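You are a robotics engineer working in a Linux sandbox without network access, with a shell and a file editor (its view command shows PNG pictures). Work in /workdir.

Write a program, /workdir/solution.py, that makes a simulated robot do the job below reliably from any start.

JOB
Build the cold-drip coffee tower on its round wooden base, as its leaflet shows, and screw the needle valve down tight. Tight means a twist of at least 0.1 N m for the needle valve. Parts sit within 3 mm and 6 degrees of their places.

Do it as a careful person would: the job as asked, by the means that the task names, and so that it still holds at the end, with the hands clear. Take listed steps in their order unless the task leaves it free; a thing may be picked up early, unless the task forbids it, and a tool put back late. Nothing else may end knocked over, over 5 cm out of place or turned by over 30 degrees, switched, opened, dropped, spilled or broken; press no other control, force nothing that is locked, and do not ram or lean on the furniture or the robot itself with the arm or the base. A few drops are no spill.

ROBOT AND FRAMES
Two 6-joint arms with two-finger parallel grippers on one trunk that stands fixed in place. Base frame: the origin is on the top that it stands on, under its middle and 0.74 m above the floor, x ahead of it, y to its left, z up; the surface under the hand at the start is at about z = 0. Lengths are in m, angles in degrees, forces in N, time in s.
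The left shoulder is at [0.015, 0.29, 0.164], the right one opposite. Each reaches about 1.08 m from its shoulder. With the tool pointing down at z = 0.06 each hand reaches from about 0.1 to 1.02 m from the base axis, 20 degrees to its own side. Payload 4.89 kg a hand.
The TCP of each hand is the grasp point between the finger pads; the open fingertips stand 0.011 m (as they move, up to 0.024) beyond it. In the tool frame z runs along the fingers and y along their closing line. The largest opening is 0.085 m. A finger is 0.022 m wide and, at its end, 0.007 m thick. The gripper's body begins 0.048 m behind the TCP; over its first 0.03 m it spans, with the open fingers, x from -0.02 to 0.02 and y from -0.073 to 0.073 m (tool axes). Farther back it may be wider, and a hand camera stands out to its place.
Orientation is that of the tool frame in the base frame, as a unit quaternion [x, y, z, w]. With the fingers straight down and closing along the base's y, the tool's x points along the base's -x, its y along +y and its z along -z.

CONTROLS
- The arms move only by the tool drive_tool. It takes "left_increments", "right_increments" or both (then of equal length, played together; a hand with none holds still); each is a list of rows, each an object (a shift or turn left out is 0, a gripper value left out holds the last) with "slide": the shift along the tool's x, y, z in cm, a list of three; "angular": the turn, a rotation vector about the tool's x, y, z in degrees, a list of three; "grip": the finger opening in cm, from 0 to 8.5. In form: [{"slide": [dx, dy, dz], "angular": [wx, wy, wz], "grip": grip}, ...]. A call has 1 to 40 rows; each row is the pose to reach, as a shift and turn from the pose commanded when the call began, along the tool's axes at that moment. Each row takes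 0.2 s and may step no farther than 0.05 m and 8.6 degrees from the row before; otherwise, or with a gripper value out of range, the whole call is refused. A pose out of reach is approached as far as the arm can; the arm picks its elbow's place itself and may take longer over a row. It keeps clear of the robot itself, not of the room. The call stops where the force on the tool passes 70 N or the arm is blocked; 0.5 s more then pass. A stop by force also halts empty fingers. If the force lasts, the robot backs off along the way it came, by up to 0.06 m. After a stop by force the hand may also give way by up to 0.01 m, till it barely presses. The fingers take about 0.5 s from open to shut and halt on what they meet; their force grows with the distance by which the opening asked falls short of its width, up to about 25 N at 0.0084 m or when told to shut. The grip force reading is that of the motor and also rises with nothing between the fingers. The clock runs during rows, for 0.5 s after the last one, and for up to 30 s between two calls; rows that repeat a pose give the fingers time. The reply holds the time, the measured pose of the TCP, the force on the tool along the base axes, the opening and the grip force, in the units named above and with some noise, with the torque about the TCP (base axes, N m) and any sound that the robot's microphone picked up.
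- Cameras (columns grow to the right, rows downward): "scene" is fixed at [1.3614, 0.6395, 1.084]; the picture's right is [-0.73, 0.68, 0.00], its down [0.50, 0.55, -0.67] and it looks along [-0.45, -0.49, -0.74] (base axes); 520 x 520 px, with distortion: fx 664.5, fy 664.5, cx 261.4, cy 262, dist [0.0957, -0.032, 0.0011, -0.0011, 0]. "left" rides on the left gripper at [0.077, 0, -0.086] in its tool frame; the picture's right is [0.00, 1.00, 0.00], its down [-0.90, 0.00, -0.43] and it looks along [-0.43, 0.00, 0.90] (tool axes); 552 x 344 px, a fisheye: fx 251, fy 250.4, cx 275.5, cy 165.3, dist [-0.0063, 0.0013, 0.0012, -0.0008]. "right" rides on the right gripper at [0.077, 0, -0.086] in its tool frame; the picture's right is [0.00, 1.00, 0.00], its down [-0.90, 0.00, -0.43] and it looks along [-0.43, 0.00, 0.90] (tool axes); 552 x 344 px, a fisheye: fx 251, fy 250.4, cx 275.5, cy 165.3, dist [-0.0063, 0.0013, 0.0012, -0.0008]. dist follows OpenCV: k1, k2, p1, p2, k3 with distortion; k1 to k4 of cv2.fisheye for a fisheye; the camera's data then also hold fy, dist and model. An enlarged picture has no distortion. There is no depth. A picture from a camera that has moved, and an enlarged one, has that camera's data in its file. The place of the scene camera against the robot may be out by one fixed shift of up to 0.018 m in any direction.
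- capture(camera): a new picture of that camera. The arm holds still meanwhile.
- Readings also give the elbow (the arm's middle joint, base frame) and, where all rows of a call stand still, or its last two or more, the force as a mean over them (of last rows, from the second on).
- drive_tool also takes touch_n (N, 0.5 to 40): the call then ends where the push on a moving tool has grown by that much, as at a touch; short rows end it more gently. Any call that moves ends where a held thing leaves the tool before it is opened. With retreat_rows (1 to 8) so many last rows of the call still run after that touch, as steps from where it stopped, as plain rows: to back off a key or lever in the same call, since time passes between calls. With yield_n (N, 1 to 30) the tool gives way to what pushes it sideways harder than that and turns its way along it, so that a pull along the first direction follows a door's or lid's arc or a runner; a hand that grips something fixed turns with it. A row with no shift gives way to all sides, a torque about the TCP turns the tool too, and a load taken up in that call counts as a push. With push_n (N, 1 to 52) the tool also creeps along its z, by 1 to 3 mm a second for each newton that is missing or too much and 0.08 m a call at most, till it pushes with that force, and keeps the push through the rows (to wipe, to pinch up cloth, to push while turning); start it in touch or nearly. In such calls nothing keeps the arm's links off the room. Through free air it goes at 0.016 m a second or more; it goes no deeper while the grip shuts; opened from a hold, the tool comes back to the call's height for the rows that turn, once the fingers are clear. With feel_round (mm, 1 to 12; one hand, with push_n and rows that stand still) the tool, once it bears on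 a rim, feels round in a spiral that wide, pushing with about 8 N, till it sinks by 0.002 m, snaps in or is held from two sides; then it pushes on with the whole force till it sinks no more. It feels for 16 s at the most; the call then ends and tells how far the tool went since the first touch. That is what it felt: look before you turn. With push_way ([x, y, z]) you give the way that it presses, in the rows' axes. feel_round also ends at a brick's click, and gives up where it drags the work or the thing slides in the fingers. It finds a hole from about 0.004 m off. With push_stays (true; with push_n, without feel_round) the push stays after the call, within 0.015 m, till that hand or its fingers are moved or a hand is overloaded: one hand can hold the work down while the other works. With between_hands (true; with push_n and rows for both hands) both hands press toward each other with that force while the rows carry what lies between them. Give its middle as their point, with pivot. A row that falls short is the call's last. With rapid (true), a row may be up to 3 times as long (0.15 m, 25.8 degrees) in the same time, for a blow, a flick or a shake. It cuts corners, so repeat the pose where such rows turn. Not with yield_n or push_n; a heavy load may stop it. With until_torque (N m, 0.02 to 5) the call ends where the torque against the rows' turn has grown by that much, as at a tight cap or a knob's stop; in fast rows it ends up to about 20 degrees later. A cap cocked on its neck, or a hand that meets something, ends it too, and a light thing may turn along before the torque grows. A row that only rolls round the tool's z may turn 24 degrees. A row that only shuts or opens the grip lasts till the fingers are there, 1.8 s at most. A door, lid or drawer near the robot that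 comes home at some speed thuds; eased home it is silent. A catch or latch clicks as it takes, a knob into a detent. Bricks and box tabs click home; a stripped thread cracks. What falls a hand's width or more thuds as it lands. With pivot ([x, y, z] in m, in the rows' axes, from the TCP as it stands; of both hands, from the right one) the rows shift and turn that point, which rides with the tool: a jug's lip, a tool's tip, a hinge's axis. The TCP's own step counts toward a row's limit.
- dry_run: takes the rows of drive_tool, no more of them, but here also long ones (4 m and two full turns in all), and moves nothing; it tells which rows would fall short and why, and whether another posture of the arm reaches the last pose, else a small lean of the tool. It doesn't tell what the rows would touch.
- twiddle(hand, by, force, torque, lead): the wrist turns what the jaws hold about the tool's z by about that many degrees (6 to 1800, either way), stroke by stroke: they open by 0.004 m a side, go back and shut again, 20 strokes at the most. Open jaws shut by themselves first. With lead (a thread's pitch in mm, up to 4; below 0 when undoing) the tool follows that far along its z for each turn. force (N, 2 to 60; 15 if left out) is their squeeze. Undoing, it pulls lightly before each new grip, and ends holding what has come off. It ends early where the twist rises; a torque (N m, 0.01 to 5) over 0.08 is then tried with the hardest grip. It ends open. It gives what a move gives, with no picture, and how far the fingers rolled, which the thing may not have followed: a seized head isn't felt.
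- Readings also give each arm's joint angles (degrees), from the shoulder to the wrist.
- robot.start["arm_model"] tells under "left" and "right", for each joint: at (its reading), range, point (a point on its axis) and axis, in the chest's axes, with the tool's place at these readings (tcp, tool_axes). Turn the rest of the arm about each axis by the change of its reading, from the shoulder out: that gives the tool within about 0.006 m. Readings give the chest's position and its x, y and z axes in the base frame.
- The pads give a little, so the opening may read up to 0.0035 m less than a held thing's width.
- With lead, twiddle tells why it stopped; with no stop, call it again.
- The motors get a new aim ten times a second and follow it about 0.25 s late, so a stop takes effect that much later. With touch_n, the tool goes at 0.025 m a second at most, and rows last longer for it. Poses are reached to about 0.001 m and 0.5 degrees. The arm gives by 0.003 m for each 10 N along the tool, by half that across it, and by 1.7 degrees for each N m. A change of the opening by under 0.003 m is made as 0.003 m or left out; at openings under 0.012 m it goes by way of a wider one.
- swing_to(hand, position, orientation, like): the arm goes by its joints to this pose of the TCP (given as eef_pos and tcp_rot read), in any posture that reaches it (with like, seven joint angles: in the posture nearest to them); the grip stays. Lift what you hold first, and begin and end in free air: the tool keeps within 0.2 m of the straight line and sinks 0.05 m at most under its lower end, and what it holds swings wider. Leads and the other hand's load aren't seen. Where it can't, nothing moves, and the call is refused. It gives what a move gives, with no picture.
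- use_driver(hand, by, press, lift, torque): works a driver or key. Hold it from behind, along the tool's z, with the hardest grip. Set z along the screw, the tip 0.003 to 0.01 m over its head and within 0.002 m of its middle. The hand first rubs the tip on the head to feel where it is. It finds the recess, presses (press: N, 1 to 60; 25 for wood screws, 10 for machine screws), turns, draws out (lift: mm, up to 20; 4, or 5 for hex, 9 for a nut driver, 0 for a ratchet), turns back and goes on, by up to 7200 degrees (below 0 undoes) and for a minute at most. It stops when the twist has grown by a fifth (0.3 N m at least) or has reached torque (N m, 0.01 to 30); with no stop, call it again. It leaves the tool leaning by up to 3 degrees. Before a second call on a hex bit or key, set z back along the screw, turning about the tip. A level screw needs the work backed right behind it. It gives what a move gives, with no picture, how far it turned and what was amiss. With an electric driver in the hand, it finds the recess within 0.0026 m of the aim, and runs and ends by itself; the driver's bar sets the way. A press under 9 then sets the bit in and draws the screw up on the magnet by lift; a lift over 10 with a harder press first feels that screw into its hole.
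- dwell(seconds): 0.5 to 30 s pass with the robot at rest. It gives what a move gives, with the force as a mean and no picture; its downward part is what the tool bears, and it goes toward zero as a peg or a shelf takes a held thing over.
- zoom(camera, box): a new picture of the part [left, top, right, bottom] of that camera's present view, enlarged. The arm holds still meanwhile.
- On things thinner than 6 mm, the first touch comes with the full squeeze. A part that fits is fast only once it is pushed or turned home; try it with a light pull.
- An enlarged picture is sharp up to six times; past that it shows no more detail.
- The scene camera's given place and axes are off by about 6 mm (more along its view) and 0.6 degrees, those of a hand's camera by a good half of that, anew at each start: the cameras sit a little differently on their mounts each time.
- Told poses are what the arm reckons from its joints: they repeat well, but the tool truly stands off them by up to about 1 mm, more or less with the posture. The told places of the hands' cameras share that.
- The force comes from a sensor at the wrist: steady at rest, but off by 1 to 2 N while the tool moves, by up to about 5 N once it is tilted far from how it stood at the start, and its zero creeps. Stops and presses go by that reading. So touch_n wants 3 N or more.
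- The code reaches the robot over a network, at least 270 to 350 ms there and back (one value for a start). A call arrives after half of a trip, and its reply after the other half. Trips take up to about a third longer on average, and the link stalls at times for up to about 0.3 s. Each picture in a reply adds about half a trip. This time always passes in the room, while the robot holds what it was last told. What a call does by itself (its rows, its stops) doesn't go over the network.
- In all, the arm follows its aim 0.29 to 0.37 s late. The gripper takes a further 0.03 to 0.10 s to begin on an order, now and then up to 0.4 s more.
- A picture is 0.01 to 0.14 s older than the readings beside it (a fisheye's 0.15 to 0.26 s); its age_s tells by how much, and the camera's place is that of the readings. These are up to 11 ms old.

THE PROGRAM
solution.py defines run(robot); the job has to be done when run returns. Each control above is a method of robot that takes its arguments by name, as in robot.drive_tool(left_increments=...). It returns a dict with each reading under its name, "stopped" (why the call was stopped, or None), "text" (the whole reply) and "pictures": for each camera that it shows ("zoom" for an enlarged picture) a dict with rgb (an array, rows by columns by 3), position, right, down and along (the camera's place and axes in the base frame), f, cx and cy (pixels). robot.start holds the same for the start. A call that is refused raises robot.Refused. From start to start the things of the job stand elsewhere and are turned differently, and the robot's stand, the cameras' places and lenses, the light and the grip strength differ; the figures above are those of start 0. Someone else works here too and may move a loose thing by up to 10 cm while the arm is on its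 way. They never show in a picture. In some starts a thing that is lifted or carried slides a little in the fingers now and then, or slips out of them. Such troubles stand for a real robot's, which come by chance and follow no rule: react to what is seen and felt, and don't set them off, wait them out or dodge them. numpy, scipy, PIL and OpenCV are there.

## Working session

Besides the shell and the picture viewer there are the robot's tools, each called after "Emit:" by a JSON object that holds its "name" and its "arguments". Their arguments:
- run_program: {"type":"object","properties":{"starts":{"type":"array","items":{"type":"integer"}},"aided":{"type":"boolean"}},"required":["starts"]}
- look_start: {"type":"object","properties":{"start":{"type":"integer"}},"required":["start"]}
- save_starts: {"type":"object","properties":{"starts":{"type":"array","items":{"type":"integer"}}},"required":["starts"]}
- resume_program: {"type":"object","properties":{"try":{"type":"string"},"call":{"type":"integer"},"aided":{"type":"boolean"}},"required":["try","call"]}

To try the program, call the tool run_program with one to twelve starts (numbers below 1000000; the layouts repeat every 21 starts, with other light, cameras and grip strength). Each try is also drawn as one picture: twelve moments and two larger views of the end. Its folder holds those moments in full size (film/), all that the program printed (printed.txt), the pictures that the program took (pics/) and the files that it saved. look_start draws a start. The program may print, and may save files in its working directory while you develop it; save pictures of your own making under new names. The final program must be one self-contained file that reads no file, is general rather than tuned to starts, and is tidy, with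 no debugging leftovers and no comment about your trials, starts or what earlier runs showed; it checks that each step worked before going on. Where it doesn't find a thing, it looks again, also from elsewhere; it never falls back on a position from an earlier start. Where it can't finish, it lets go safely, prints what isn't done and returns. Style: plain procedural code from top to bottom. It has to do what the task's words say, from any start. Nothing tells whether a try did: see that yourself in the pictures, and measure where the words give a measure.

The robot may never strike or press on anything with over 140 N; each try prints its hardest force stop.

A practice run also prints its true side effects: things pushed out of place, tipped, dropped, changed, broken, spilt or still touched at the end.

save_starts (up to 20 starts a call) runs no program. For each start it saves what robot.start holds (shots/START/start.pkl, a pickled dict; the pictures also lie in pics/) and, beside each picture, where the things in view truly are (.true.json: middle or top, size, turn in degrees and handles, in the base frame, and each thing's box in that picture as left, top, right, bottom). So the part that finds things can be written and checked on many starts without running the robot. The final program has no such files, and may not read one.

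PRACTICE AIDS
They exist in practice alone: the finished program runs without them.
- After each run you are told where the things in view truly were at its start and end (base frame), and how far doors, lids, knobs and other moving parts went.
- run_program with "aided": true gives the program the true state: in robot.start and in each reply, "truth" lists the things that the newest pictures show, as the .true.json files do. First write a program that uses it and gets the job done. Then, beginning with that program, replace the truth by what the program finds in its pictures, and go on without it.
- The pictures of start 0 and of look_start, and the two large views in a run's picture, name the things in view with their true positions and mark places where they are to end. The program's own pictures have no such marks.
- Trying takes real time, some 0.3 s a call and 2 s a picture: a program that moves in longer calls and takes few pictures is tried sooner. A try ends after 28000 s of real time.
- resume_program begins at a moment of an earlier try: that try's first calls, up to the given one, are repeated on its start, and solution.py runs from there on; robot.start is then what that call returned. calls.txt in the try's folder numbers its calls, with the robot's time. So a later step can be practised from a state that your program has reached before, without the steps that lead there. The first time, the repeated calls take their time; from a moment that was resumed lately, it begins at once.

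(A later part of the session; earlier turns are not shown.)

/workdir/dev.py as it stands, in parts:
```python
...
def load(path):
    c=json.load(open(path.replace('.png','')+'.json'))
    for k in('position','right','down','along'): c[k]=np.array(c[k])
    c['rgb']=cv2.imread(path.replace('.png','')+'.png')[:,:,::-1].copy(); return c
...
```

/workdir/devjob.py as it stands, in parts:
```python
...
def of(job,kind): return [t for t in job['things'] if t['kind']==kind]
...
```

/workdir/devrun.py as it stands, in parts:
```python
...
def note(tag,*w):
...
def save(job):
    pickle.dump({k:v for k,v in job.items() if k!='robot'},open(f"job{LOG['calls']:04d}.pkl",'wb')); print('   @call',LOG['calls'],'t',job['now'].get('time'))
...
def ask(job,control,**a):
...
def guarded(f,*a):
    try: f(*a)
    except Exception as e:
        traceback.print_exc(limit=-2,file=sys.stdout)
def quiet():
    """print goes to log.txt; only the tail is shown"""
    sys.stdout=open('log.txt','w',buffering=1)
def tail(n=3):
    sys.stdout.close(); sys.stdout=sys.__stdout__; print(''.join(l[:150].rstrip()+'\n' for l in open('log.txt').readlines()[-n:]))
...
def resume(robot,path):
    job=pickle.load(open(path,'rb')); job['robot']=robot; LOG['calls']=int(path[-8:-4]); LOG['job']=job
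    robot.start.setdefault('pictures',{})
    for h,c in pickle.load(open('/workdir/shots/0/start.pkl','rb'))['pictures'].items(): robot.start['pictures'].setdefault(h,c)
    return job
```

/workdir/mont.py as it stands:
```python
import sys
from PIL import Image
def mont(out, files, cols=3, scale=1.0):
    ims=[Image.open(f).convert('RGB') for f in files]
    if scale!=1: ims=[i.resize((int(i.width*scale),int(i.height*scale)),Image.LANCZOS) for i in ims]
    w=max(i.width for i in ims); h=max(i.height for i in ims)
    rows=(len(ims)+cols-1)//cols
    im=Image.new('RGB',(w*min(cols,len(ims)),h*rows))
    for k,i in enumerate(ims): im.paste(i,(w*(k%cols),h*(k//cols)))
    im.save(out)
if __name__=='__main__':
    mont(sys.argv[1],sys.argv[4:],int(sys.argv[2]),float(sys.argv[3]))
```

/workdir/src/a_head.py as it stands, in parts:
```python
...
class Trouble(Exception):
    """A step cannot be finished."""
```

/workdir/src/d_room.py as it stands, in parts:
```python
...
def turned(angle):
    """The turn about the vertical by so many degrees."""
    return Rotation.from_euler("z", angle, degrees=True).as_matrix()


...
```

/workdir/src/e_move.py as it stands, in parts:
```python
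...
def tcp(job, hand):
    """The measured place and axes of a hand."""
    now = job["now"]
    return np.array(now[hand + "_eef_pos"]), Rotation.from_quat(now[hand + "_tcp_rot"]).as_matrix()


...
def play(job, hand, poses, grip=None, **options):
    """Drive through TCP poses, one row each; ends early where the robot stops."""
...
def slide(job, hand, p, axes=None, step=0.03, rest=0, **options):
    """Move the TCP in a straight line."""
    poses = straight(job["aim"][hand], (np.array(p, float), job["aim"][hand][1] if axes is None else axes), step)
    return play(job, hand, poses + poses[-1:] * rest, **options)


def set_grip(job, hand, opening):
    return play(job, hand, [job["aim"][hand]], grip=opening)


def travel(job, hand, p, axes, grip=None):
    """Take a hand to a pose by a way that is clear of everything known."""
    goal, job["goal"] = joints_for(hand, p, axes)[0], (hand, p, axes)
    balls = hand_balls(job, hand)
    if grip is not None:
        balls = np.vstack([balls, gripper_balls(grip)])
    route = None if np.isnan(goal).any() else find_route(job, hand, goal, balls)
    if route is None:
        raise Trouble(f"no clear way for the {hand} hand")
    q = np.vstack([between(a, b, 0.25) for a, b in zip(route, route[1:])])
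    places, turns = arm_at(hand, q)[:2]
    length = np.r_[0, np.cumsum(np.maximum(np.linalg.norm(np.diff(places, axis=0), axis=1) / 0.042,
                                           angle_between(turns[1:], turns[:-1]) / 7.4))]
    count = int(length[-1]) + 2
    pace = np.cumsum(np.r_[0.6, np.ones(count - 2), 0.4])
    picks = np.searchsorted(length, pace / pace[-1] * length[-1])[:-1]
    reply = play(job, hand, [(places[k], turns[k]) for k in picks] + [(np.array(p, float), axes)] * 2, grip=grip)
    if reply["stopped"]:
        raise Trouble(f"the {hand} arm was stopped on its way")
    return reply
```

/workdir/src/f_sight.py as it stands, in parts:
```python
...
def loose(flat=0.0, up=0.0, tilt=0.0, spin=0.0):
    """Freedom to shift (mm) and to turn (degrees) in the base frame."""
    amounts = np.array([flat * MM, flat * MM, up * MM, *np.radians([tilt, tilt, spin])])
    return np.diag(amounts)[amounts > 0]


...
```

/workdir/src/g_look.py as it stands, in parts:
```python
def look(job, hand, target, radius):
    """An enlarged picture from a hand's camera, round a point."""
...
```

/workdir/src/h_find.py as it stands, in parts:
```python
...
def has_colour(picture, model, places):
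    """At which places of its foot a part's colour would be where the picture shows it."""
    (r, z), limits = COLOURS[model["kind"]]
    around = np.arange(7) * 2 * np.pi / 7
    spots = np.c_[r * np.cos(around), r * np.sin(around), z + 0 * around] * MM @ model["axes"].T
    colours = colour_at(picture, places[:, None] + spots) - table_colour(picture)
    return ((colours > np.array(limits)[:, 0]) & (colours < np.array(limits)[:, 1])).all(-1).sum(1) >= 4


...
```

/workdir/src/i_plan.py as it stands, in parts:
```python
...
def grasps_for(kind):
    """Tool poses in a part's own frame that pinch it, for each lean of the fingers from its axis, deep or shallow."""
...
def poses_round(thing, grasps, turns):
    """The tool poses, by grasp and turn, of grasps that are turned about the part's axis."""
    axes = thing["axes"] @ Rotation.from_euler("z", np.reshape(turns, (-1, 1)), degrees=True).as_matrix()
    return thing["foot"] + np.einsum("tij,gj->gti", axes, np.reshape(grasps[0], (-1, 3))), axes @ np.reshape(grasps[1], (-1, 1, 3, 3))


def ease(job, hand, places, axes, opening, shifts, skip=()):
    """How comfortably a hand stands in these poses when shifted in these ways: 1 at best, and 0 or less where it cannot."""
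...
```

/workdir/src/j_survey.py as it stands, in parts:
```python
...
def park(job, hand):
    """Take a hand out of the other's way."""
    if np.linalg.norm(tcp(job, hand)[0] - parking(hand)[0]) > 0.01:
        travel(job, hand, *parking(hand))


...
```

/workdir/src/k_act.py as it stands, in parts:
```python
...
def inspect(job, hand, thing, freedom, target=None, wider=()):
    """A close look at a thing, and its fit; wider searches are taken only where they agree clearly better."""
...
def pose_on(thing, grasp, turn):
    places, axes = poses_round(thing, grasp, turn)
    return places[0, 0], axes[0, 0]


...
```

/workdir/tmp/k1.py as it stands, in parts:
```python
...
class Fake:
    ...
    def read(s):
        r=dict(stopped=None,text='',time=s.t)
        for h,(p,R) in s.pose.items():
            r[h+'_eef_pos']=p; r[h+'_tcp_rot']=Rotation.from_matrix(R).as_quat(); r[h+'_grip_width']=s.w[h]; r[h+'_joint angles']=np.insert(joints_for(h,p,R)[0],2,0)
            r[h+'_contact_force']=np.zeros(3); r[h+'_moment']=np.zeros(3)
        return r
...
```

View /workdir/tmp/m.png

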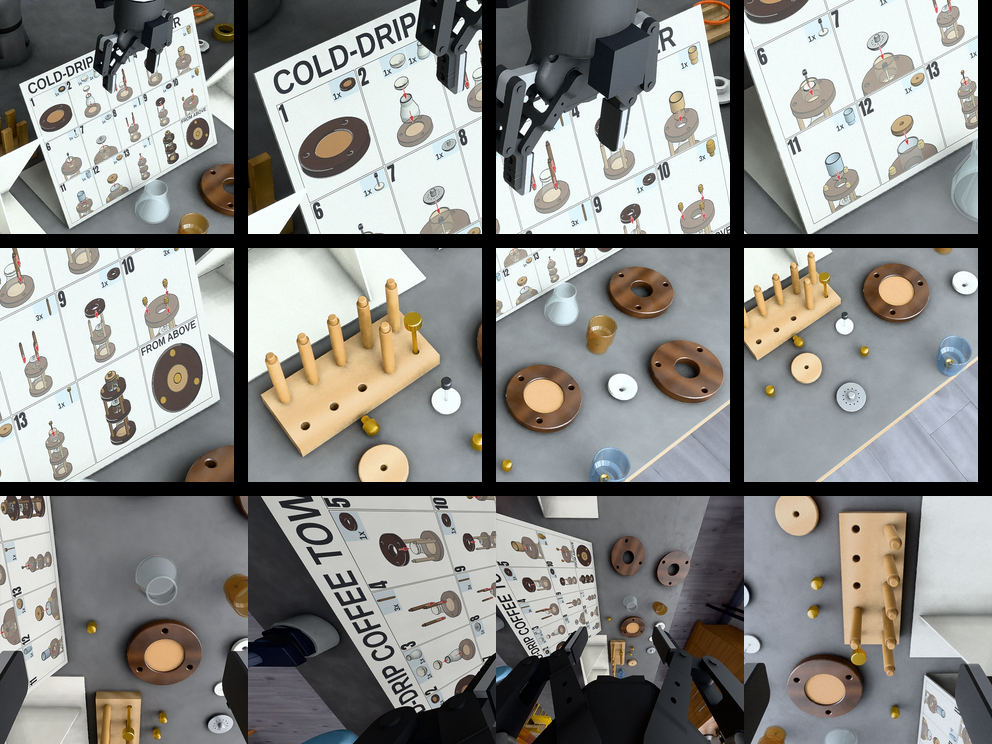

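```bash
cd /workdir; python3 - <<'EOF'
p='src/e_move.py'; s=open(p).read()
s=s.replace('''        raise Trouble(f"the {hand} arm was stopped on its way")
    return reply''','''        raise Trouble(f"the {hand} arm was stopped on its way")
    job["aim"][hand] = tcp(job, hand)''')
open(p,'w').write(s)
EOF
cat > src/m_screw.py <<'EOF'

# ---------------------------------------------------------------- the needle valve

def plan_strokes(job, needle):
    """The hand, the grasp and the turns (clockwise from above) of the longest easy stroke on the standing needle's head."""
    wanted, turns, best = np.flatnonzero((abs(LEANS) <= 50) & (DEPTHS == 1)), np.arange(360, 0, -5.0), (0, None, None, None)
    grasps = [g[wanted] for g in grasps_for("needle")]
    for hand in SIDE:
        easy = ease(job, hand, *poses_round(needle, grasps, turns), 0.032, [0 * UP, 0.02 * UP], [needle]) > 0.3
        lengths = np.cumprod([np.roll(easy, -k, 1) for k in range(31)], 0).sum(0)
        worth = lengths * (1 - abs(LEANS[wanted, None]) / 100)
        grasp, first = np.unravel_index(worth.argmax(), worth.shape)
        if worth.max() > best[0]:
            best = (worth.max(), hand, [g[grasp] for g in grasps], turns[first] - 5 * np.arange(lengths[grasp, first]))
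    return best[1:]


def screw_down(job, hand, seat):
    note("plan", "screw")
    raise KeyError("screw")
EOF
cat > tmp/x3.py <<'EOF'
from devvis import *
for f in ('runs/021_start0/job0558.pkl','runs/021_start5/job0455.pkl'):
    job=pickle.load(open(f,'rb')); h=[h for h in SIDE if job['held'][h] is not None][0]; n=job['held'][h]; job['held'][h]=None; n['axes']=np.eye(3)
    h,g,T=plan_strokes(job,n); print(h,g[0],g[1][:,2],T)
EOF
./py tmp/x3.py
cat > solution.py <<'EOF'
import sys; sys.path.insert(0,'/workdir')
from devrun import *
def go(robot):
    job=resume(robot,'/workdir/runs/021_start0/job0558.pkl'); h='right'; n=job['held'][h]; ims=[]
    def shot(tag):
        pic=look(job,h,n['foot']+0.07*UP,0.07); im=pic['rgb'].copy(); cv2.putText(im,tag,(4,20),0,0.7,(255,0,0),2); ims.append(im)
        cv2.imwrite(f'x{len(ims):02d}.jpg',im[:,:,::-1])
    def down(): return (-UP@job['aim'][h][1]).tolist()
    def see(t):
        s=inspect(job,h,t,loose(2,2,1),wider=[2.5]); note('see',t,s); return s
    slide(job,h,job['aim'][h][0]-0.008*UP,step=0.0005,touch_n=3); job['held'][h]=None
    set_grip(job,h,0.034); slide(job,h,job['aim'][h][0]+0.02*UP)
    n['foot']=n['foot']+0.0027*UP; n['axes']=np.eye(3); lid=of(job,'lid')[0]
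    see(n); see(lid)
    h,g,T=plan_strokes(job,n); park(job,OTHER[h]); print(h,T)
    for k in range(5):
        p,R=pose_on(n,g,T[0]); travel(job,h,p+0.012*UP,R,grip=0.034); s=see(n); l=see(lid)
        n['foot'][:2]=(s['foot']+s['axes'][:,2]*0.083)[:2]
        P,A=poses_round(n,g,T); slide(job,h,P[0,0],A[0,0],step=0.004,rest=1); set_grip(job,h,0)
        play(job,h,[job['aim'][h]]*4,push_n=20,push_way=down()); ask(job,'dwell',seconds=0.6)
        dz=job['aim'][h][0][2]-P[0,0,2]
        for part in np.array_split(np.arange(1,len(T)),3):
            dz=job['aim'][h][0][2]-P[0,0,2]
            r=play(job,h,[(P[0,i]+dz*UP,A[0,i]) for i in part],push_n=20,push_way=down(),until_torque=0.15); ask(job,'dwell',seconds=0.6)
            if r['stopped']: break
        shot(f'cw{k}')
        play(job,h,[job['aim'][h]]*4,push_n=1,push_way=down()); set_grip(job,h,0.034)
        slide(job,h,job['aim'][h][0]+0.012*UP,rest=1); job['aim'][h]=tcp(job,h)
        if r['stopped']: break
    see(n); see(lid); slide(job,h,job['aim'][h][0]+0.02*UP); park(job,h)
    ask(job,'zoom',camera='scene',box=[0,0,520,520])
def run(robot):
    quiet(); guarded(go,robot); tail(1)
EOF
```

```text
right [-0.0067  0.      0.1066] [ 0.4226  0.     -0.9063] [ 95.  90.  85.  80.  75.  70.  65.  60.  55.  50.  45.  40.  35.  30.  25.  20.  15.  10.   5.   0.  -5. -10. -15. -20. -25. -30. -35. -40.]
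right [-0.0095  0.      0.1062] [ 0.5736  0.     -0.8192] [ 90.  85.  80.  75.  70.  65.  60.  55.  50.  45.  40.  35.  30.  25.  20.  15.  10.   5.   0.  -5. -10. -15. -20. -25. -30. -35.]
```

Emit:
{"name": "resume_program", "arguments": {"try": "021_start0", "call": 558, "aided": true}}

```text
start 0: the program ran to its end; ended at 1422 s after 95 calls; force stops 0; side effects: none; picture: runs/027_start0/film.png
truly, at the start (base frame, m): tower base middle [0.797, -0.027, 0.01], turned 4.0 degrees; tower post middle [0.733, -0.193, 0.07], turned 90.0 degrees; tower post middle [0.687, -0.319, 0.07], turned 90.0 degrees; tower post middle [0.687, -0.277, 0.07], turned 90.0 degrees; tower post middle [0.687, -0.235, 0.07], turned 90.0 degrees; tower post middle [0.687, -0.193, 0.07], turned 90.0 degrees; tower post middle [0.687, -0.151, 0.07], turned 90.0 degrees; brass finial middle [0.795, -0.237, 0.013], turned 68.0 degrees; brass finial middle [0.805, -0.188, 0.013], turned -91.0 degrees; brass finial middle [0.663, 0.032, 0.013], turned -67.0 degrees; tower ring middle [0.946, 0.274, 0.01], turned 180.0 degrees; tower ring middle [0.752, 0.317, 0.01], turned -111.0 degrees; small carafe middle [0.774, 0.125, 0.036], turned 106.0 degrees; drip funnel middle [0.951, -0.019, 0.009], turned -165.0 degrees; amber coffee chamber middle [0.912, 0.107, 0.033], turned -37.0 degrees; stemmed filter middle [0.926, -0.118, 0.027], turned 155.0 degrees
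truly, at the end (base frame, m): tower base middle [0.796, -0.027, 0.01], turned 4.0 degrees; tower post middle [0.75, -0.057, 0.182], turned 94.0 degrees; tower post middle [0.845, -0.051, 0.067], turned 143.0 degrees; tower post middle [0.792, 0.028, 0.068], turned 124.0 degrees; tower post middle [0.75, -0.057, 0.067], turned 93.0 degrees; tower post middle [0.844, -0.051, 0.182], turned -156.0 degrees; tower post middle [0.792, 0.028, 0.182], turned 94.0 degrees; brass finial middle [0.749, -0.057, 0.254], turned 71.0 degrees; brass finial middle [0.844, -0.052, 0.254], turned 152.0 degrees; brass finial middle [0.792, 0.028, 0.254], turned -13.0 degrees; tower ring middle [0.795, -0.027, 0.125], turned 124.0 degrees; tower ring middle [0.795, -0.027, 0.24], turned 123.0 degrees; small carafe middle [0.795, -0.028, 0.052], turned 121.0 degrees; amber coffee chamber middle [0.796, -0.027, 0.14], turned -44.0 degrees; stemmed filter middle [0.796, -0.028, 0.138], turned -82.0 degrees; drip spreader middle [0.797, -0.027, 0.177], turned -39.0 degrees
  014 see lid agree 0.72 view 0.58 d=[-2.6 1.7 -0.1] rot=[0.1 -0.3 -0.0] at [795.1 -26.9 296.5]
```

```bash
cd /workdir; cut -c1-230 runs/027_start0/log.txt | sed 's/push_n push_way/P/'; ./py mont.py tmp/m.png 4 0.55 runs/027_start0/x*.jpg runs/027_start0/ov00[12].jpg
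```

```text
      559 drive r touch_n z=343.8 F=[-1.6 -0.3 0.0] M=[0.05 -0.14 -0.01] w=22.0 g=24 stopped in row 13 (right hand): touch
      560 drive r  z=343.8 F=[-1.0 -0.4 -0.2] M=[-0.02 -0.10 -0.02] w=33.6 g=0 
  001 see needle agree 0.63 view 0.88 d=[-1.7 1.2 0.6] rot=[-0.3 -0.3 0.0] at [798.0 -28.8 238.2]
  002 see lid agree 0.82 view 0.45 d=[0.4 0.4 0.5] rot=[0.0 -0.1 -0.0] at [798.2 -28.2 297.1]
right [ 95.  90.  85.  80.  75.  70.  65.  60.  55.  50.  45.  40.  35.  30.  25.  20.  15.  10.   5.   0.  -5. -10. -15. -20. -25. -30. -35. -40.]
  003 see needle agree 0.69 view 0.58 d=[-2.0 1.6 1.0] rot=[-0.1 -0.2 0.0] at [797.7 -28.4 238.7]
  004 see lid agree 0.71 view 0.58 d=[0.1 -0.9 -0.2] rot=[0.2 -0.1 -0.0] at [797.9 -29.5 296.4]
      568 drive r  z=344.2 F=[-1.3 -0.9 0.8] M=[0.10 -0.22 -0.07] w=21.5 g=25 
      569 drive r P z=343.8 F=[-0.8 -1.3 19.8] M=[0.18 -0.15 -0.07] w=21.5 g=24 
      570 dwell r seconds z=343.8 F=[-0.6 -0.8 19.6] M=[0.15 -0.11 -0.05] w=21.5 g=25 
      571 drive r P until_torque z=343.1 F=[-1.2 -0.1 19.1] M=[0.23 -0.19 0.00] w=21.5 g=25 
      572 dwell r seconds z=343.1 F=[-1.2 -0.1 19.2] M=[0.21 -0.19 -0.01] w=21.5 g=24 
      573 drive r P until_torque z=342.8 F=[0.1 -0.4 18.2] M=[-0.02 -0.26 0.01] w=21.5 g=25 
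      574 dwell r seconds z=342.8 F=[-0.2 -0.7 18.2] M=[0.02 -0.28 0.02] w=21.5 g=25 
      575 drive r P until_torque z=341.2 F=[0.2 -0.2 19.7] M=[-0.16 -0.07 -0.02] w=21.5 g=25 
      576 dwell r seconds z=341.2 F=[0.3 -0.2 19.5] M=[-0.13 -0.05 -0.01] w=21.5 g=25 
      578 drive r P z=341.8 F=[-0.1 -0.2 1.7] M=[-0.12 -0.16 -0.04] w=21.5 g=25 
      579 drive r  z=340.1 F=[0.7 0.6 -1.0] M=[-0.15 0.08 -0.07] w=33.6 g=0 
  005 see needle agree 0.70 view 0.58 d=[-0.2 0.7 0.6] rot=[0.0 -0.1 0.0] at [797.1 -27.4 238.3]
  006 see lid agree 0.68 view 0.58 d=[0.0 -0.3 -0.1] rot=[0.4 -0.1 -0.0] at [797.8 -28.9 296.5]
      585 drive r  z=344.0 F=[-0.8 -1.0 0.8] M=[0.08 -0.17 -0.06] w=21.5 g=25 
      586 drive r P z=343.6 F=[-0.8 -0.9 19.4] M=[0.16 -0.19 -0.10] w=21.5 g=25 
      587 dwell r seconds z=343.6 F=[-0.9 -0.9 19.2] M=[0.20 -0.21 -0.08] w=21.5 g=25 
      588 drive r P until_torque z=343.2 F=[-0.5 -1.1 18.3] M=[0.22 -0.22 0.00] w=21.5 g=24 
      589 dwell r seconds z=343.2 F=[-0.7 -1.4 18.7] M=[0.24 -0.23 0.00] w=21.5 g=25 
      590 drive r P until_torque z=342.9 F=[-0.4 -0.9 21.1] M=[0.04 -0.23 0.04] w=21.5 g=25 
      591 dwell r seconds z=342.9 F=[0.0 -1.1 21.2] M=[0.06 -0.18 0.04] w=21.5 g=25 
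      592 drive r P until_torque z=342.4 F=[0.9 -0.2 21.0] M=[-0.24 -0.06 -0.05] w=21.5 g=25 
      593 dwell r seconds z=342.4 F=[0.9 -0.5 20.9] M=[-0.19 -0.08 -0.03] w=21.5 g=25 
      595 drive r P z=342.6 F=[0.3 -0.3 2.3] M=[-0.07 -0.11 -0.04] w=21.5 g=25 
      596 drive r  z=340.5 F=[0.1 0.4 -0.9] M=[-0.13 -0.01 -0.04] w=33.6 g=0 
  007 see needle agree 0.71 view 0.58 d=[-0.2 0.4 0.2] rot=[0.1 -0.0 0.0] at [796.8 -27.0 237.8]
  008 see lid agree 0.70 view 0.58 d=[-0.3 -0.1 -0.1] rot=[0.3 -0.1 0.0] at [797.5 -28.7 296.5]
      602 drive r  z=344.0 F=[-1.4 -0.7 0.2] M=[0.08 -0.20 -0.08] w=21.5 g=24 
      603 drive r P z=344.0 F=[-0.5 0.4 19.5] M=[0.12 -0.11 -0.04] w=21.5 g=25 
      604 dwell r seconds z=344.0 F=[-0.8 0.2 19.2] M=[0.16 -0.15 -0.06] w=21.5 g=25 
      605 drive r P until_torque z=343.3 F=[-0.8 -0.3 19.7] M=[0.14 -0.13 -0.01] w=21.5 g=25 
      606 dwell r seconds z=343.3 F=[-0.6 -0.4 19.5] M=[0.15 -0.11 0.00] w=21.5 g=25 
  TRUTH @607 finial now at [749 -58 253]
  TRUTH @607 finial now at [844 -53 254]
  TRUTH @607 ring now at [795 -28 240]
      607 drive r P until_torque z=342.8 F=[1.0 0.4 19.7] M=[-0.03 -0.22 -0.01] w=21.5 g=25 
      608 dwell r seconds z=342.8 F=[0.5 0.2 20.0] M=[-0.01 -0.26 0.01] w=21.5 g=24 
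  TRUTH @609 finial now at [792 29 253]
      609 drive r P until_torque z=341.4 F=[1.1 -1.4 19.4] M=[-0.15 -0.11 -0.01] w=21.5 g=25 
      610 dwell r seconds z=341.4 F=[0.7 -1.0 20.1] M=[-0.21 -0.09 -0.03] w=21.5 g=25 
      612 drive r P z=341.7 F=[0.5 -0.3 1.6] M=[-0.13 -0.13 -0.06] w=21.5 g=24 
      613 drive r  z=340.4 F=[0.5 0.1 -0.8] M=[-0.09 0.05 -0.04] w=33.6 g=0 
  009 see needle agree 0.69 view 0.58 d=[-0.6 0.3 -0.5] rot=[0.0 -0.0 0.0] at [796.2 -26.8 237.2]
  010 see lid agree 0.71 view 0.57 d=[-0.9 0.1 -0.5] rot=[0.3 -0.2 0.0] at [796.9 -28.4 296.1]
      619 drive r  z=344.8 F=[-0.7 -0.5 1.4] M=[0.02 -0.27 -0.10] w=21.5 g=25 
      620 drive r P z=344.5 F=[-0.5 -0.6 20.1] M=[0.14 -0.18 -0.09] w=21.5 g=25 
      621 dwell r seconds z=344.5 F=[-0.2 -0.8 19.9] M=[0.19 -0.14 -0.08] w=21.5 g=25 
      622 drive r P until_torque z=344.3 F=[-0.1 -0.2 18.9] M=[0.14 -0.16 0.02] w=21.5 g=25 
      623 dwell r seconds z=344.3 F=[-0.3 -0.3 18.9] M=[0.15 -0.19 0.01] w=21.5 g=25 
      624 drive r P until_torque z=343.8 F=[0.4 -0.7 19.6] M=[-0.04 -0.29 -0.02] w=21.5 g=25 
      625 dwell r seconds z=343.7 F=[0.6 -0.8 20.1] M=[-0.04 -0.21 0.01] w=21.5 g=25 
      626 drive r P until_torque z=343.2 F=[0.8 -0.7 21.6] M=[-0.14 -0.14 -0.01] w=21.5 g=24 
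      627 dwell r seconds z=343.1 F=[1.1 -0.6 21.8] M=[-0.13 -0.14 -0.01] w=21.5 g=24 
      629 drive r P z=343.3 F=[0.7 -0.7 1.9] M=[-0.03 -0.11 -0.03] w=21.5 g=25 
      630 drive r  z=341.4 F=[0.3 0.0 -1.0] M=[-0.06 0.01 -0.02] w=33.6 g=0 
  011 see needle agree 0.70 view 0.58 d=[-0.2 0.2 -0.8] rot=[0.1 -0.0 0.0] at [795.9 -26.7 236.9]
  012 see lid agree 0.74 view 0.58 d=[-1.9 0.1 -0.2] rot=[0.1 -0.1 0.0] at [795.9 -28.5 296.4]
      636 drive r  z=344.9 F=[-0.5 -0.4 0.7] M=[0.00 -0.17 -0.05] w=21.5 g=24 
      637 drive r P z=344.6 F=[-0.4 -0.8 20.0] M=[0.14 -0.15 -0.08] w=21.5 g=25 
      638 dwell r seconds z=344.6 F=[-0.3 -0.9 20.0] M=[0.16 -0.12 -0.07] w=21.5 g=25 
      639 drive r P until_torque z=343.9 F=[-1.0 -0.8 19.7] M=[0.17 -0.16 -0.01] w=21.5 g=24 
      640 dwell r seconds z=343.9 F=[-1.1 -0.7 20.0] M=[0.15 -0.17 -0.02] w=21.5 g=25 
      641 drive r P until_torque z=343.5 F=[0.1 -0.4 20.8] M=[0.00 -0.20 0.00] w=21.5 g=25 
      642 dwell r seconds z=343.5 F=[-0.1 -0.3 21.0] M=[-0.01 -0.23 -0.01] w=21.5 g=25 
      643 drive r P until_torque z=342.9 F=[1.4 -0.7 20.7] M=[-0.22 -0.02 -0.08] w=21.5 g=25 
      644 dwell r seconds z=342.9 F=[0.6 -0.3 20.5] M=[-0.25 -0.12 -0.05] w=21.5 g=25 
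      646 drive r P z=343.5 F=[-0.1 -0.2 1.7] M=[-0.15 -0.14 -0.07] w=21.5 g=25 
      647 drive r  z=342.4 F=[0.6 0.2 -0.9] M=[-0.09 0.06 -0.06] w=33.6 g=0 
  013 see needle agree 0.79 view 0.59 d=[0.8 -0.9 -0.7] rot=[0.0 -0.5 0.0] at [796.7 -27.7 236.9]
  014 see lid agree 0.72 view 0.58 d=[-2.6 1.7 -0.1] rot=[0.1 -0.3 -0.0] at [795.1 -26.9 296.5]
```

```bash
cd /workdir; tail -3 runs/027_start0/calls.txt; python3 - <<'EOF'
s=open('solution.py').read()
a=s.index("    slide(job,h,job['aim'][h][0]-0.008"); b=s.index("    h,g,T=plan")
s=s[:a]+"""    job['held'][h]=None; job['now'].update({k:v for k,v in robot.start.items() if k.startswith(('left_','right_'))}); job['aim']={k:tcp(job,k) for k in SIDE}
    n['foot']=np.array([0.796,-0.027,0.2376]); n['axes']=np.eye(3); lid=of(job,'lid')[0]; lid['foot'][:2]=n['foot'][:2]
"""+s[b:]
s=s.replace("; ask(job,'dwell',seconds=0.6)","").replace("np.arange(1,len(T)),3","np.arange(1,len(T)),2").replace("range(5)","range(7)").replace("        shot(f'cw{k}')\n","")
open('solution.py','w').write(s)
EOF
```

```text
651 1415.9 s drive_tool
652 1421.3 s drive_tool
653 1421.6 s zoom
```

Emit:
{"name": "resume_program", "arguments": {"try": "027_start0", "call": 651, "aided": true}}

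```text
start 0: the program ran to its end; ended at 1513 s after 48 calls; force stops 0; side effects: none; picture: runs/028_start0/film.png
truly, at the start (base frame, m): tower base middle [0.797, -0.027, 0.01], turned 4.0 degrees; tower post middle [0.733, -0.193, 0.07], turned 90.0 degrees; tower post middle [0.687, -0.319, 0.07], turned 90.0 degrees; tower post middle [0.687, -0.277, 0.07], turned 90.0 degrees; tower post middle [0.687, -0.235, 0.07], turned 90.0 degrees; tower post middle [0.687, -0.193, 0.07], turned 90.0 degrees; tower post middle [0.687, -0.151, 0.07], turned 90.0 degrees; brass finial middle [0.795, -0.237, 0.013], turned 68.0 degrees; brass finial middle [0.805, -0.188, 0.013], turned -91.0 degrees; brass finial middle [0.663, 0.032, 0.013], turned -67.0 degrees; tower ring middle [0.946, 0.274, 0.01], turned 180.0 degrees; tower ring middle [0.752, 0.317, 0.01], turned -111.0 degrees; small carafe middle [0.774, 0.125, 0.036], turned 106.0 degrees; drip funnel middle [0.951, -0.019, 0.009], turned -165.0 degrees; amber coffee chamber middle [0.912, 0.107, 0.033], turned -37.0 degrees; stemmed filter middle [0.926, -0.118, 0.027], turned 155.0 degrees
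truly, at the end (base frame, m): tower base middle [0.795, -0.026, 0.01], turned 4.0 degrees; tower post middle [0.749, -0.056, 0.182], turned 93.0 degrees; tower post middle [0.844, -0.051, 0.068], turned 142.0 degrees; tower post middle [0.792, 0.029, 0.067], turned 124.0 degrees; tower post middle [0.749, -0.057, 0.068], turned 93.0 degrees; tower post middle [0.844, -0.052, 0.182], turned -156.0 degrees; tower post middle [0.793, 0.028, 0.182], turned 93.0 degrees; brass finial middle [0.749, -0.056, 0.254], turned 70.0 degrees; brass finial middle [0.843, -0.052, 0.254], turned 151.0 degrees; brass finial middle [0.793, 0.028, 0.254], turned -14.0 degrees; tower ring middle [0.795, -0.027, 0.125], turned 123.0 degrees; tower ring middle [0.795, -0.027, 0.24], turned 122.0 degrees; small carafe middle [0.795, -0.028, 0.052], turned 121.0 degrees; amber coffee chamber middle [0.796, -0.027, 0.14], turned -45.0 degrees; stemmed filter middle [0.795, -0.028, 0.138], turned -82.0 degrees; drip spreader middle [0.796, -0.027, 0.177], turned -39.0 degrees
  010 see lid agree 0.69 view 0.58 d=[-1.2 -1.7 -0.2] rot=[0.2 -0.2 -0.0] at [794.8 -28.7 296.4]
```

```bash
cd /workdir; cut -c1-200 runs/028_start0/log.txt | sed 's/push_n push_way/P/; s/agree.*rot=[^]]*]//; s/ drive r//'
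```

```text
right [ 95.  90.  85.  80.  75.  70.  65.  60.  55.  50.  45.  40.  35.  30.  25.  20.  15.  10.   5.   0.  -5. -10. -15. -20. -25. -30. -35. -40.]
  001 see needle  at [795.7 -26.6 236.4]
  002 see lid  at [795.7 -28.4 296.4]
      563  z=344.4 F=[-1.0 -1.4 0.4] M=[0.13 -0.16 -0.05] w=21.5 g=25 
      564 P z=344.0 F=[-0.8 -1.5 20.2] M=[0.20 -0.08 -0.04] w=21.5 g=25 
      565 P until_torque z=343.3 F=[-0.1 -0.9 18.5] M=[0.10 -0.22 0.00] w=21.5 g=25 
      566 P until_torque z=342.5 F=[1.1 0.1 19.4] M=[-0.24 -0.14 -0.04] w=21.5 g=24 
      567 P z=343.0 F=[0.4 -0.1 2.1] M=[-0.09 -0.13 -0.07] w=21.5 g=25 
      568  z=342.0 F=[-0.1 0.6 -0.6] M=[-0.15 -0.01 -0.05] w=33.6 g=0 
  003 see needle  at [795.0 -26.7 236.2]
  004 see lid  at [795.2 -28.6 296.4]
      574  z=343.5 F=[-1.0 -0.9 0.7] M=[0.04 -0.15 -0.06] w=21.5 g=26 
      575 P z=343.4 F=[-0.7 -0.1 20.6] M=[0.08 -0.21 -0.10] w=21.5 g=25 
      576 P until_torque z=342.6 F=[0.1 -0.4 19.0] M=[0.08 -0.24 -0.01] w=21.5 g=25 
      577 P until_torque z=341.9 F=[0.6 -1.3 19.5] M=[-0.17 -0.14 -0.03] w=21.5 g=25 
      578 P z=342.1 F=[0.5 -0.5 1.4] M=[-0.11 -0.12 -0.07] w=21.5 g=25 
      579  z=341.0 F=[0.1 -0.2 -0.7] M=[-0.04 0.01 -0.01] w=33.6 g=0 
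  005 see needle  at [795.1 -27.2 235.8]
  006 see lid  at [795.2 -28.7 296.2]
      585  z=343.9 F=[-1.1 -1.0 0.3] M=[0.09 -0.14 -0.05] w=21.5 g=25 
      586 P z=343.6 F=[-1.4 -0.6 18.8] M=[0.12 -0.13 -0.07] w=21.5 g=25 
      587 P until_torque z=343.0 F=[-0.7 -0.6 19.0] M=[0.10 -0.22 0.01] w=21.5 g=24 
      588 P until_torque z=342.3 F=[0.5 -0.1 20.2] M=[-0.20 -0.09 0.00] w=21.5 g=24 
      589 P z=342.6 F=[0.1 0.0 1.5] M=[-0.12 -0.17 -0.03] w=21.5 g=25 
      590  z=341.4 F=[0.1 0.4 -0.6] M=[-0.11 0.01 -0.05] w=33.6 g=0 
  007 see needle  at [795.2 -28.3 236.2]
  008 see lid  at [794.7 -28.9 296.4]
      596  z=344.3 F=[-0.4 -0.9 0.4] M=[0.07 -0.10 -0.01] w=21.5 g=25 
      597 P z=343.9 F=[-0.5 -0.9 20.4] M=[0.14 -0.13 -0.02] w=21.5 g=24 
      598 P until_torque z=343.6 F=[-0.8 0.5 1.6] M=[-0.14 -0.13 -0.05] w=21.5 g=25 stopped in row 4 (right hand): the torque grew by the amount asked; the commanded pose is now 
      599 P z=343.6 F=[-1.1 -0.3 0.6] M=[-0.03 -0.16 -0.05] w=21.5 g=25 
      600  z=342.9 F=[-1.0 -0.3 0.3] M=[-0.02 -0.12 -0.07] w=33.6 g=0 
  009 see needle  at [795.6 -27.3 236.0]
  010 see lid  at [794.8 -28.7 296.4]
```

```bash
cd /workdir; tail -4 runs/028_start0/calls.txt; cat > solution.py <<'EOF'
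import sys; sys.path.insert(0,'/workdir')
from devrun import *
def go(robot):
    job=resume(robot,'/workdir/runs/021_start0/job0558.pkl'); h='right'; n=job['held'][h]; ims=[]
    def down(): return (-UP@job['aim'][h][1]).tolist()
    def see(t):
        s=inspect(job,h,t,loose(2,2,1),wider=[2.5]); note('see',t,s); return s
    job['held'][h]=None; job['now'].update({k:v for k,v in robot.start.items() if k.startswith(('left_','right_'))}); job['aim']={k:tcp(job,k) for k in SIDE}
    n['foot']=np.array([0.795,-0.027,0.2376]); n['axes']=np.eye(3); lid=of(job,'lid')[0]; lid['foot'][:2]=n['foot'][:2]
    h,g,T=plan_strokes(job,n)
    p,R=pose_on(n,g,45); travel(job,h,p+0.012*UP,R,grip=0.034); s=see(n)
    n['foot'][:2]=(s['foot']+s['axes'][:,2]*0.083)[:2]
    slide(job,h,*pose_on(n,g,45),step=0.004,rest=1); set_grip(job,h,0)
    play(job,h,[job['aim'][h]]*6,push_n=28,push_way=down()); c=n['foot']*[1,1,0]
    def arc(a,**o):
        p,R=job['aim'][h]
        return play(job,h,[(c+turned(a)@(p-c),turned(a)@R)]*5,**o)
    for k in range(16):
        r=arc(-2 if k<8 else -4,push_n=28,push_way=down()); R=tcp(job,h)[1]
        T=[t for t in r.get('truth') or [] if t['name']=='tower ring']
        print('   turn',round(np.degrees(np.arctan2(R[1,2],R[0,2])),1),r['right_moment'][2])
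        if r['right_moment'][2]>0.3: break
    r=ask(job,'zoom',camera='right',box=[100,0,450,340]); print([(t['centre'],t['yaw']) for t in r['truth'] if t['name'] in('tower ring','tower base')]); print(r['text'][-600:])
    play(job,h,[job['aim'][h]]*4,push_n=1,push_way=down()); set_grip(job,h,0.034)
    slide(job,h,job['aim'][h][0]+0.02*UP,rest=1); see(n)
def run(robot):
    quiet(); guarded(go,robot); tail(1)
EOF
```

```text
696 1506.1 s zoom
697 1507.5 s drive_tool
698 1512.6 s drive_tool
699 1513.0 s zoom
```

Emit:
{"name": "resume_program", "arguments": {"try": "028_start0", "call": 697, "aided": true}}

```text
start 0: the program ran to its end; ended at 1553 s after 26 calls; force stops 0; side effects: dt finial3 on the floor; dt water on the floor; dt lid on the floor; dt valve on the floor; picture: runs/029_start0/film.png
truly, at the start (base frame, m): tower base middle [0.797, -0.027, 0.01], turned 4.0 degrees; tower post middle [0.733, -0.193, 0.07], turned 90.0 degrees; tower post middle [0.687, -0.319, 0.07], turned 90.0 degrees; tower post middle [0.687, -0.277, 0.07], turned 90.0 degrees; tower post middle [0.687, -0.235, 0.07], turned 90.0 degrees; tower post middle [0.687, -0.193, 0.07], turned 90.0 degrees; tower post middle [0.687, -0.151, 0.07], turned 90.0 degrees; brass finial middle [0.795, -0.237, 0.013], turned 68.0 degrees; brass finial middle [0.805, -0.188, 0.013], turned -91.0 degrees; brass finial middle [0.663, 0.032, 0.013], turned -67.0 degrees; tower ring middle [0.946, 0.274, 0.01], turned 180.0 degrees; tower ring middle [0.752, 0.317, 0.01], turned -111.0 degrees; small carafe middle [0.774, 0.125, 0.036], turned 106.0 degrees; drip funnel middle [0.951, -0.019, 0.009], turned -165.0 degrees; amber coffee chamber middle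 [0.912, 0.107, 0.033], turned -37.0 degrees; stemmed filter middle [0.926, -0.118, 0.027], turned 155.0 degrees
truly, at the end (base frame, m): tower base middle [0.795, -0.026, 0.01], turned 3.0 degrees; tower post middle [0.755, -0.008, 0.143], turned -22.0 degrees; tower post middle [0.843, -0.053, 0.068], turned 143.0 degrees; tower post middle [0.791, 0.027, 0.068], turned 127.0 degrees; tower post middle [0.748, -0.058, 0.068], turned 92.0 degrees; tower post middle [0.802, -0.067, 0.143], turned 93.0 degrees; tower post middle [0.829, -0.013, 0.143], turned 41.0 degrees; brass finial middle [0.807, 0.043, 0.17], turned -52.0 degrees; brass finial middle [0.761, -0.025, 0.219], turned 25.0 degrees; brass finial middle [0.853, -0.035, 0.195], turned -136.0 degrees; tower ring middle [0.792, -0.03, 0.125], turned 124.0 degrees; tower ring middle [0.803, -0.012, 0.182], turned -7.0 degrees; small carafe middle [0.795, -0.028, 0.052], turned 121.0 degrees; amber coffee chamber middle [0.793, -0.03, 0.14], turned -44.0 degrees; drip spreader middle [0.792, -0.029, 0.177], turned -43.0 degrees; blue water chamber middle [0.812, 0.005, 0.213], turned -132.0 degrees
  002 see needle agree 0.65 view 0.44 d=[-0.5 4.9 -5.3] rot=[-1.7 0.1 0.0] at [794.9 -22.6 232.3]
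```

```bash
cd /workdir; cut -c1-200 runs/029_start0/log.txt | sed 's/push_n push_way/P/; s/agree.*rot=[^]]*]//; s/ drive r//' | grep -v -E "^(left|right|chest)"
```

```text
  001 see needle  at [796.0 -27.2 235.8]
      562  z=344.8 F=[-1.4 -0.5 0.0] M=[0.01 -0.16 -0.02] w=22.0 g=25 
      563 P z=338.6 F=[-0.4 -0.4 22.4] M=[0.14 -0.17 -0.03] w=22.0 g=25 
      564 P z=338.4 F=[-0.4 -0.6 27.5] M=[0.23 0.02 0.12] w=22.0 g=25 
   turn 42.2 0.12
      565 P z=338.4 F=[-0.7 -0.9 28.5] M=[0.11 -0.03 0.15] w=22.0 g=25 
   turn 41.0 0.15
      566 P z=338.3 F=[-1.1 -0.9 27.9] M=[0.14 -0.01 0.13] w=21.5 g=25 
   turn 38.2 0.13
  TRUTH @567 finial now at [746 -52 254]
  TRUTH @567 finial now at [841 -56 254]
  TRUTH @567 finial now at [798 28 254]
      567 P z=338.4 F=[-0.5 -0.7 27.3] M=[0.06 -0.07 0.13] w=21.5 g=25 
   turn 36.7 0.13
  TRUTH @568 post now at [747 -52 182]
  TRUTH @568 post now at [842 -56 183]
  TRUTH @568 post now at [797 28 183]
      568 P z=338.5 F=[-1.4 -0.9 28.7] M=[0.04 -0.17 0.12] w=21.5 g=25 
   turn 34.8 0.12
  TRUTH @569 finial now at [745 -48 254]
  TRUTH @569 finial now at [839 -60 254]
      569 P z=338.7 F=[-0.5 -0.5 26.9] M=[0.08 -0.10 0.11] w=21.5 g=24 
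   turn 32.2 0.11
  TRUTH @570 finial now at [803 27 254]
      570 P z=338.8 F=[-0.7 -0.4 28.3] M=[0.01 -0.11 0.09] w=21.5 g=25 
   turn 30.4 0.09
      571 P z=339.0 F=[-1.0 -0.7 28.8] M=[0.18 0.06 0.05] w=21.5 g=24 
   turn 28.4 0.05
  TRUTH @572 post now at [745 -48 183]
  TRUTH @572 post now at [839 -59 183]
  TRUTH @572 post now at [801 28 183]
  TRUTH @572 finial now at [742 -41 254]
  TRUTH @572 finial now at [834 -65 254]
  TRUTH @572 finial now at [809 27 254]
      572 P z=338.9 F=[-0.8 -0.7 28.5] M=[0.09 -0.05 0.03] w=21.5 g=24 
   turn 24.5 0.03
  TRUTH @573 finial now at [742 -37 254]
  TRUTH @573 finial now at [813 26 254]
      573 P z=338.8 F=[-0.6 -0.4 28.5] M=[0.05 -0.06 -0.02] w=21.5 g=25 
   turn 20.4 -0.02
  TRUTH @574 post now at [805 27 182]
  TRUTH @574 finial now at [741 -33 254]
  TRUTH @574 finial now at [828 -70 254]
      574 P z=338.3 F=[0.3 0.1 28.6] M=[0.14 -0.07 -0.06] w=21.5 g=25 
   turn 16.0 -0.06
  TRUTH @575 post now at [745 -43 182]
  TRUTH @575 post now at [835 -61 182]
  TRUTH @575 finial now at [740 -29 253]
  TRUTH @575 finial now at [819 23 254]
      575 P z=338.1 F=[-0.6 0.2 26.7] M=[0.21 -0.05 -0.10] w=21.5 g=24 
   turn 12.3 -0.1
  TRUTH @576 finial now at [741 -25 253]
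  TRUTH @576 finial now at [822 -74 253]
  TRUTH @576 finial now at [824 21 253]
      576 P z=337.5 F=[-0.4 1.3 27.6] M=[0.09 0.07 -0.21] w=21.5 g=25 
   turn 8.1 -0.21
  TRUTH @577 post now at [746 -39 181]
  TRUTH @577 post now at [809 24 182]
  TRUTH @577 finial now at [741 -21 252]
      577 P z=336.5 F=[-0.5 0.5 27.7] M=[-0.01 -0.05 -0.24] w=21.5 g=25 
   turn 3.8 -0.24
  TRUTH @578 post now at [831 -64 181]
  TRUTH @578 finial now at [815 -77 251]
  TRUTH @578 finial now at [830 16 251]
      578 P z=335.8 F=[-0.7 0.8 27.5] M=[0.02 -0.10 -0.31] w=21.5 g=25 
   turn -0.0 -0.31
  TRUTH @579 post now at [811 20 180]
  TRUTH @579 finial now at [743 -14 250]
  TRUTH @579 finial now at [833 13 250]
  TRUTH @579 ring now at [796 -27 236]
      579 P z=334.4 F=[-0.6 1.6 27.6] M=[0.05 -0.17 -0.39] w=21.5 g=25 
   turn -4.7 -0.39
  TRUTH @580 finial now at [811 -79 250]
[([0.796, -0.026, 0.01], 3.0), ([0.795, -0.028, 0.125], 127.0), ([0.796, -0.027, 0.236], 77.0)]
1.02 times; it has an f, cx and cy of its own
  TRUTH @581 post now at [827 -65 181]
      581 P z=334.4 F=[0.3 0.5 1.8] M=[-0.05 0.00 -0.09] w=21.5 g=26 
  TRUTH @582 post now at [748 -31 180]
  TRUTH @582 post now at [817 18 180]
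  TRUTH @582 finial now at [747 -5 249]
  TRUTH @582 finial now at [805 -79 250]
  TRUTH @582 finial now at [841 9 248]
      582  z=333.1 F=[-0.1 0.2 -0.2] M=[-0.11 -0.06 -0.03] w=33.6 g=0 
  TRUTH @583 finial now at [750 0 247]
  TRUTH @583 ring now at [799 -24 234]
  TRUTH @584 post now at [750 -27 178]
  TRUTH @584 post now at [823 -65 181]
  TRUTH @584 finial now at [801 -77 250]
  TRUTH @584 finial now at [846 7 246]
  002 see needle  at [794.9 -22.6 232.3]
```

```bash
cd /workdir
ls runs/029_start0/film | tail -5; grep -h "would meet" runs/021_start0/log.txt | cut -c60-; python3 -c "
from PIL import Image; im=Image.open('/workdir/runs/029_start0/film.png'); print(im.size); im.crop((0,600,1280,1000)).save('/workdir/tmp/m.png')"
```

```text
07_1492s.png
08_1492s.png
09_1553s.png
10_1553s.png
11_1553s.png
 -0.03] w=21.5 g=25 right hand out of reach, approached as far as the arm can: row 34 (row 34: the arm would meet the other arm; short by 0.009 m and 10.0 degrees)
(1280, 1000)
```

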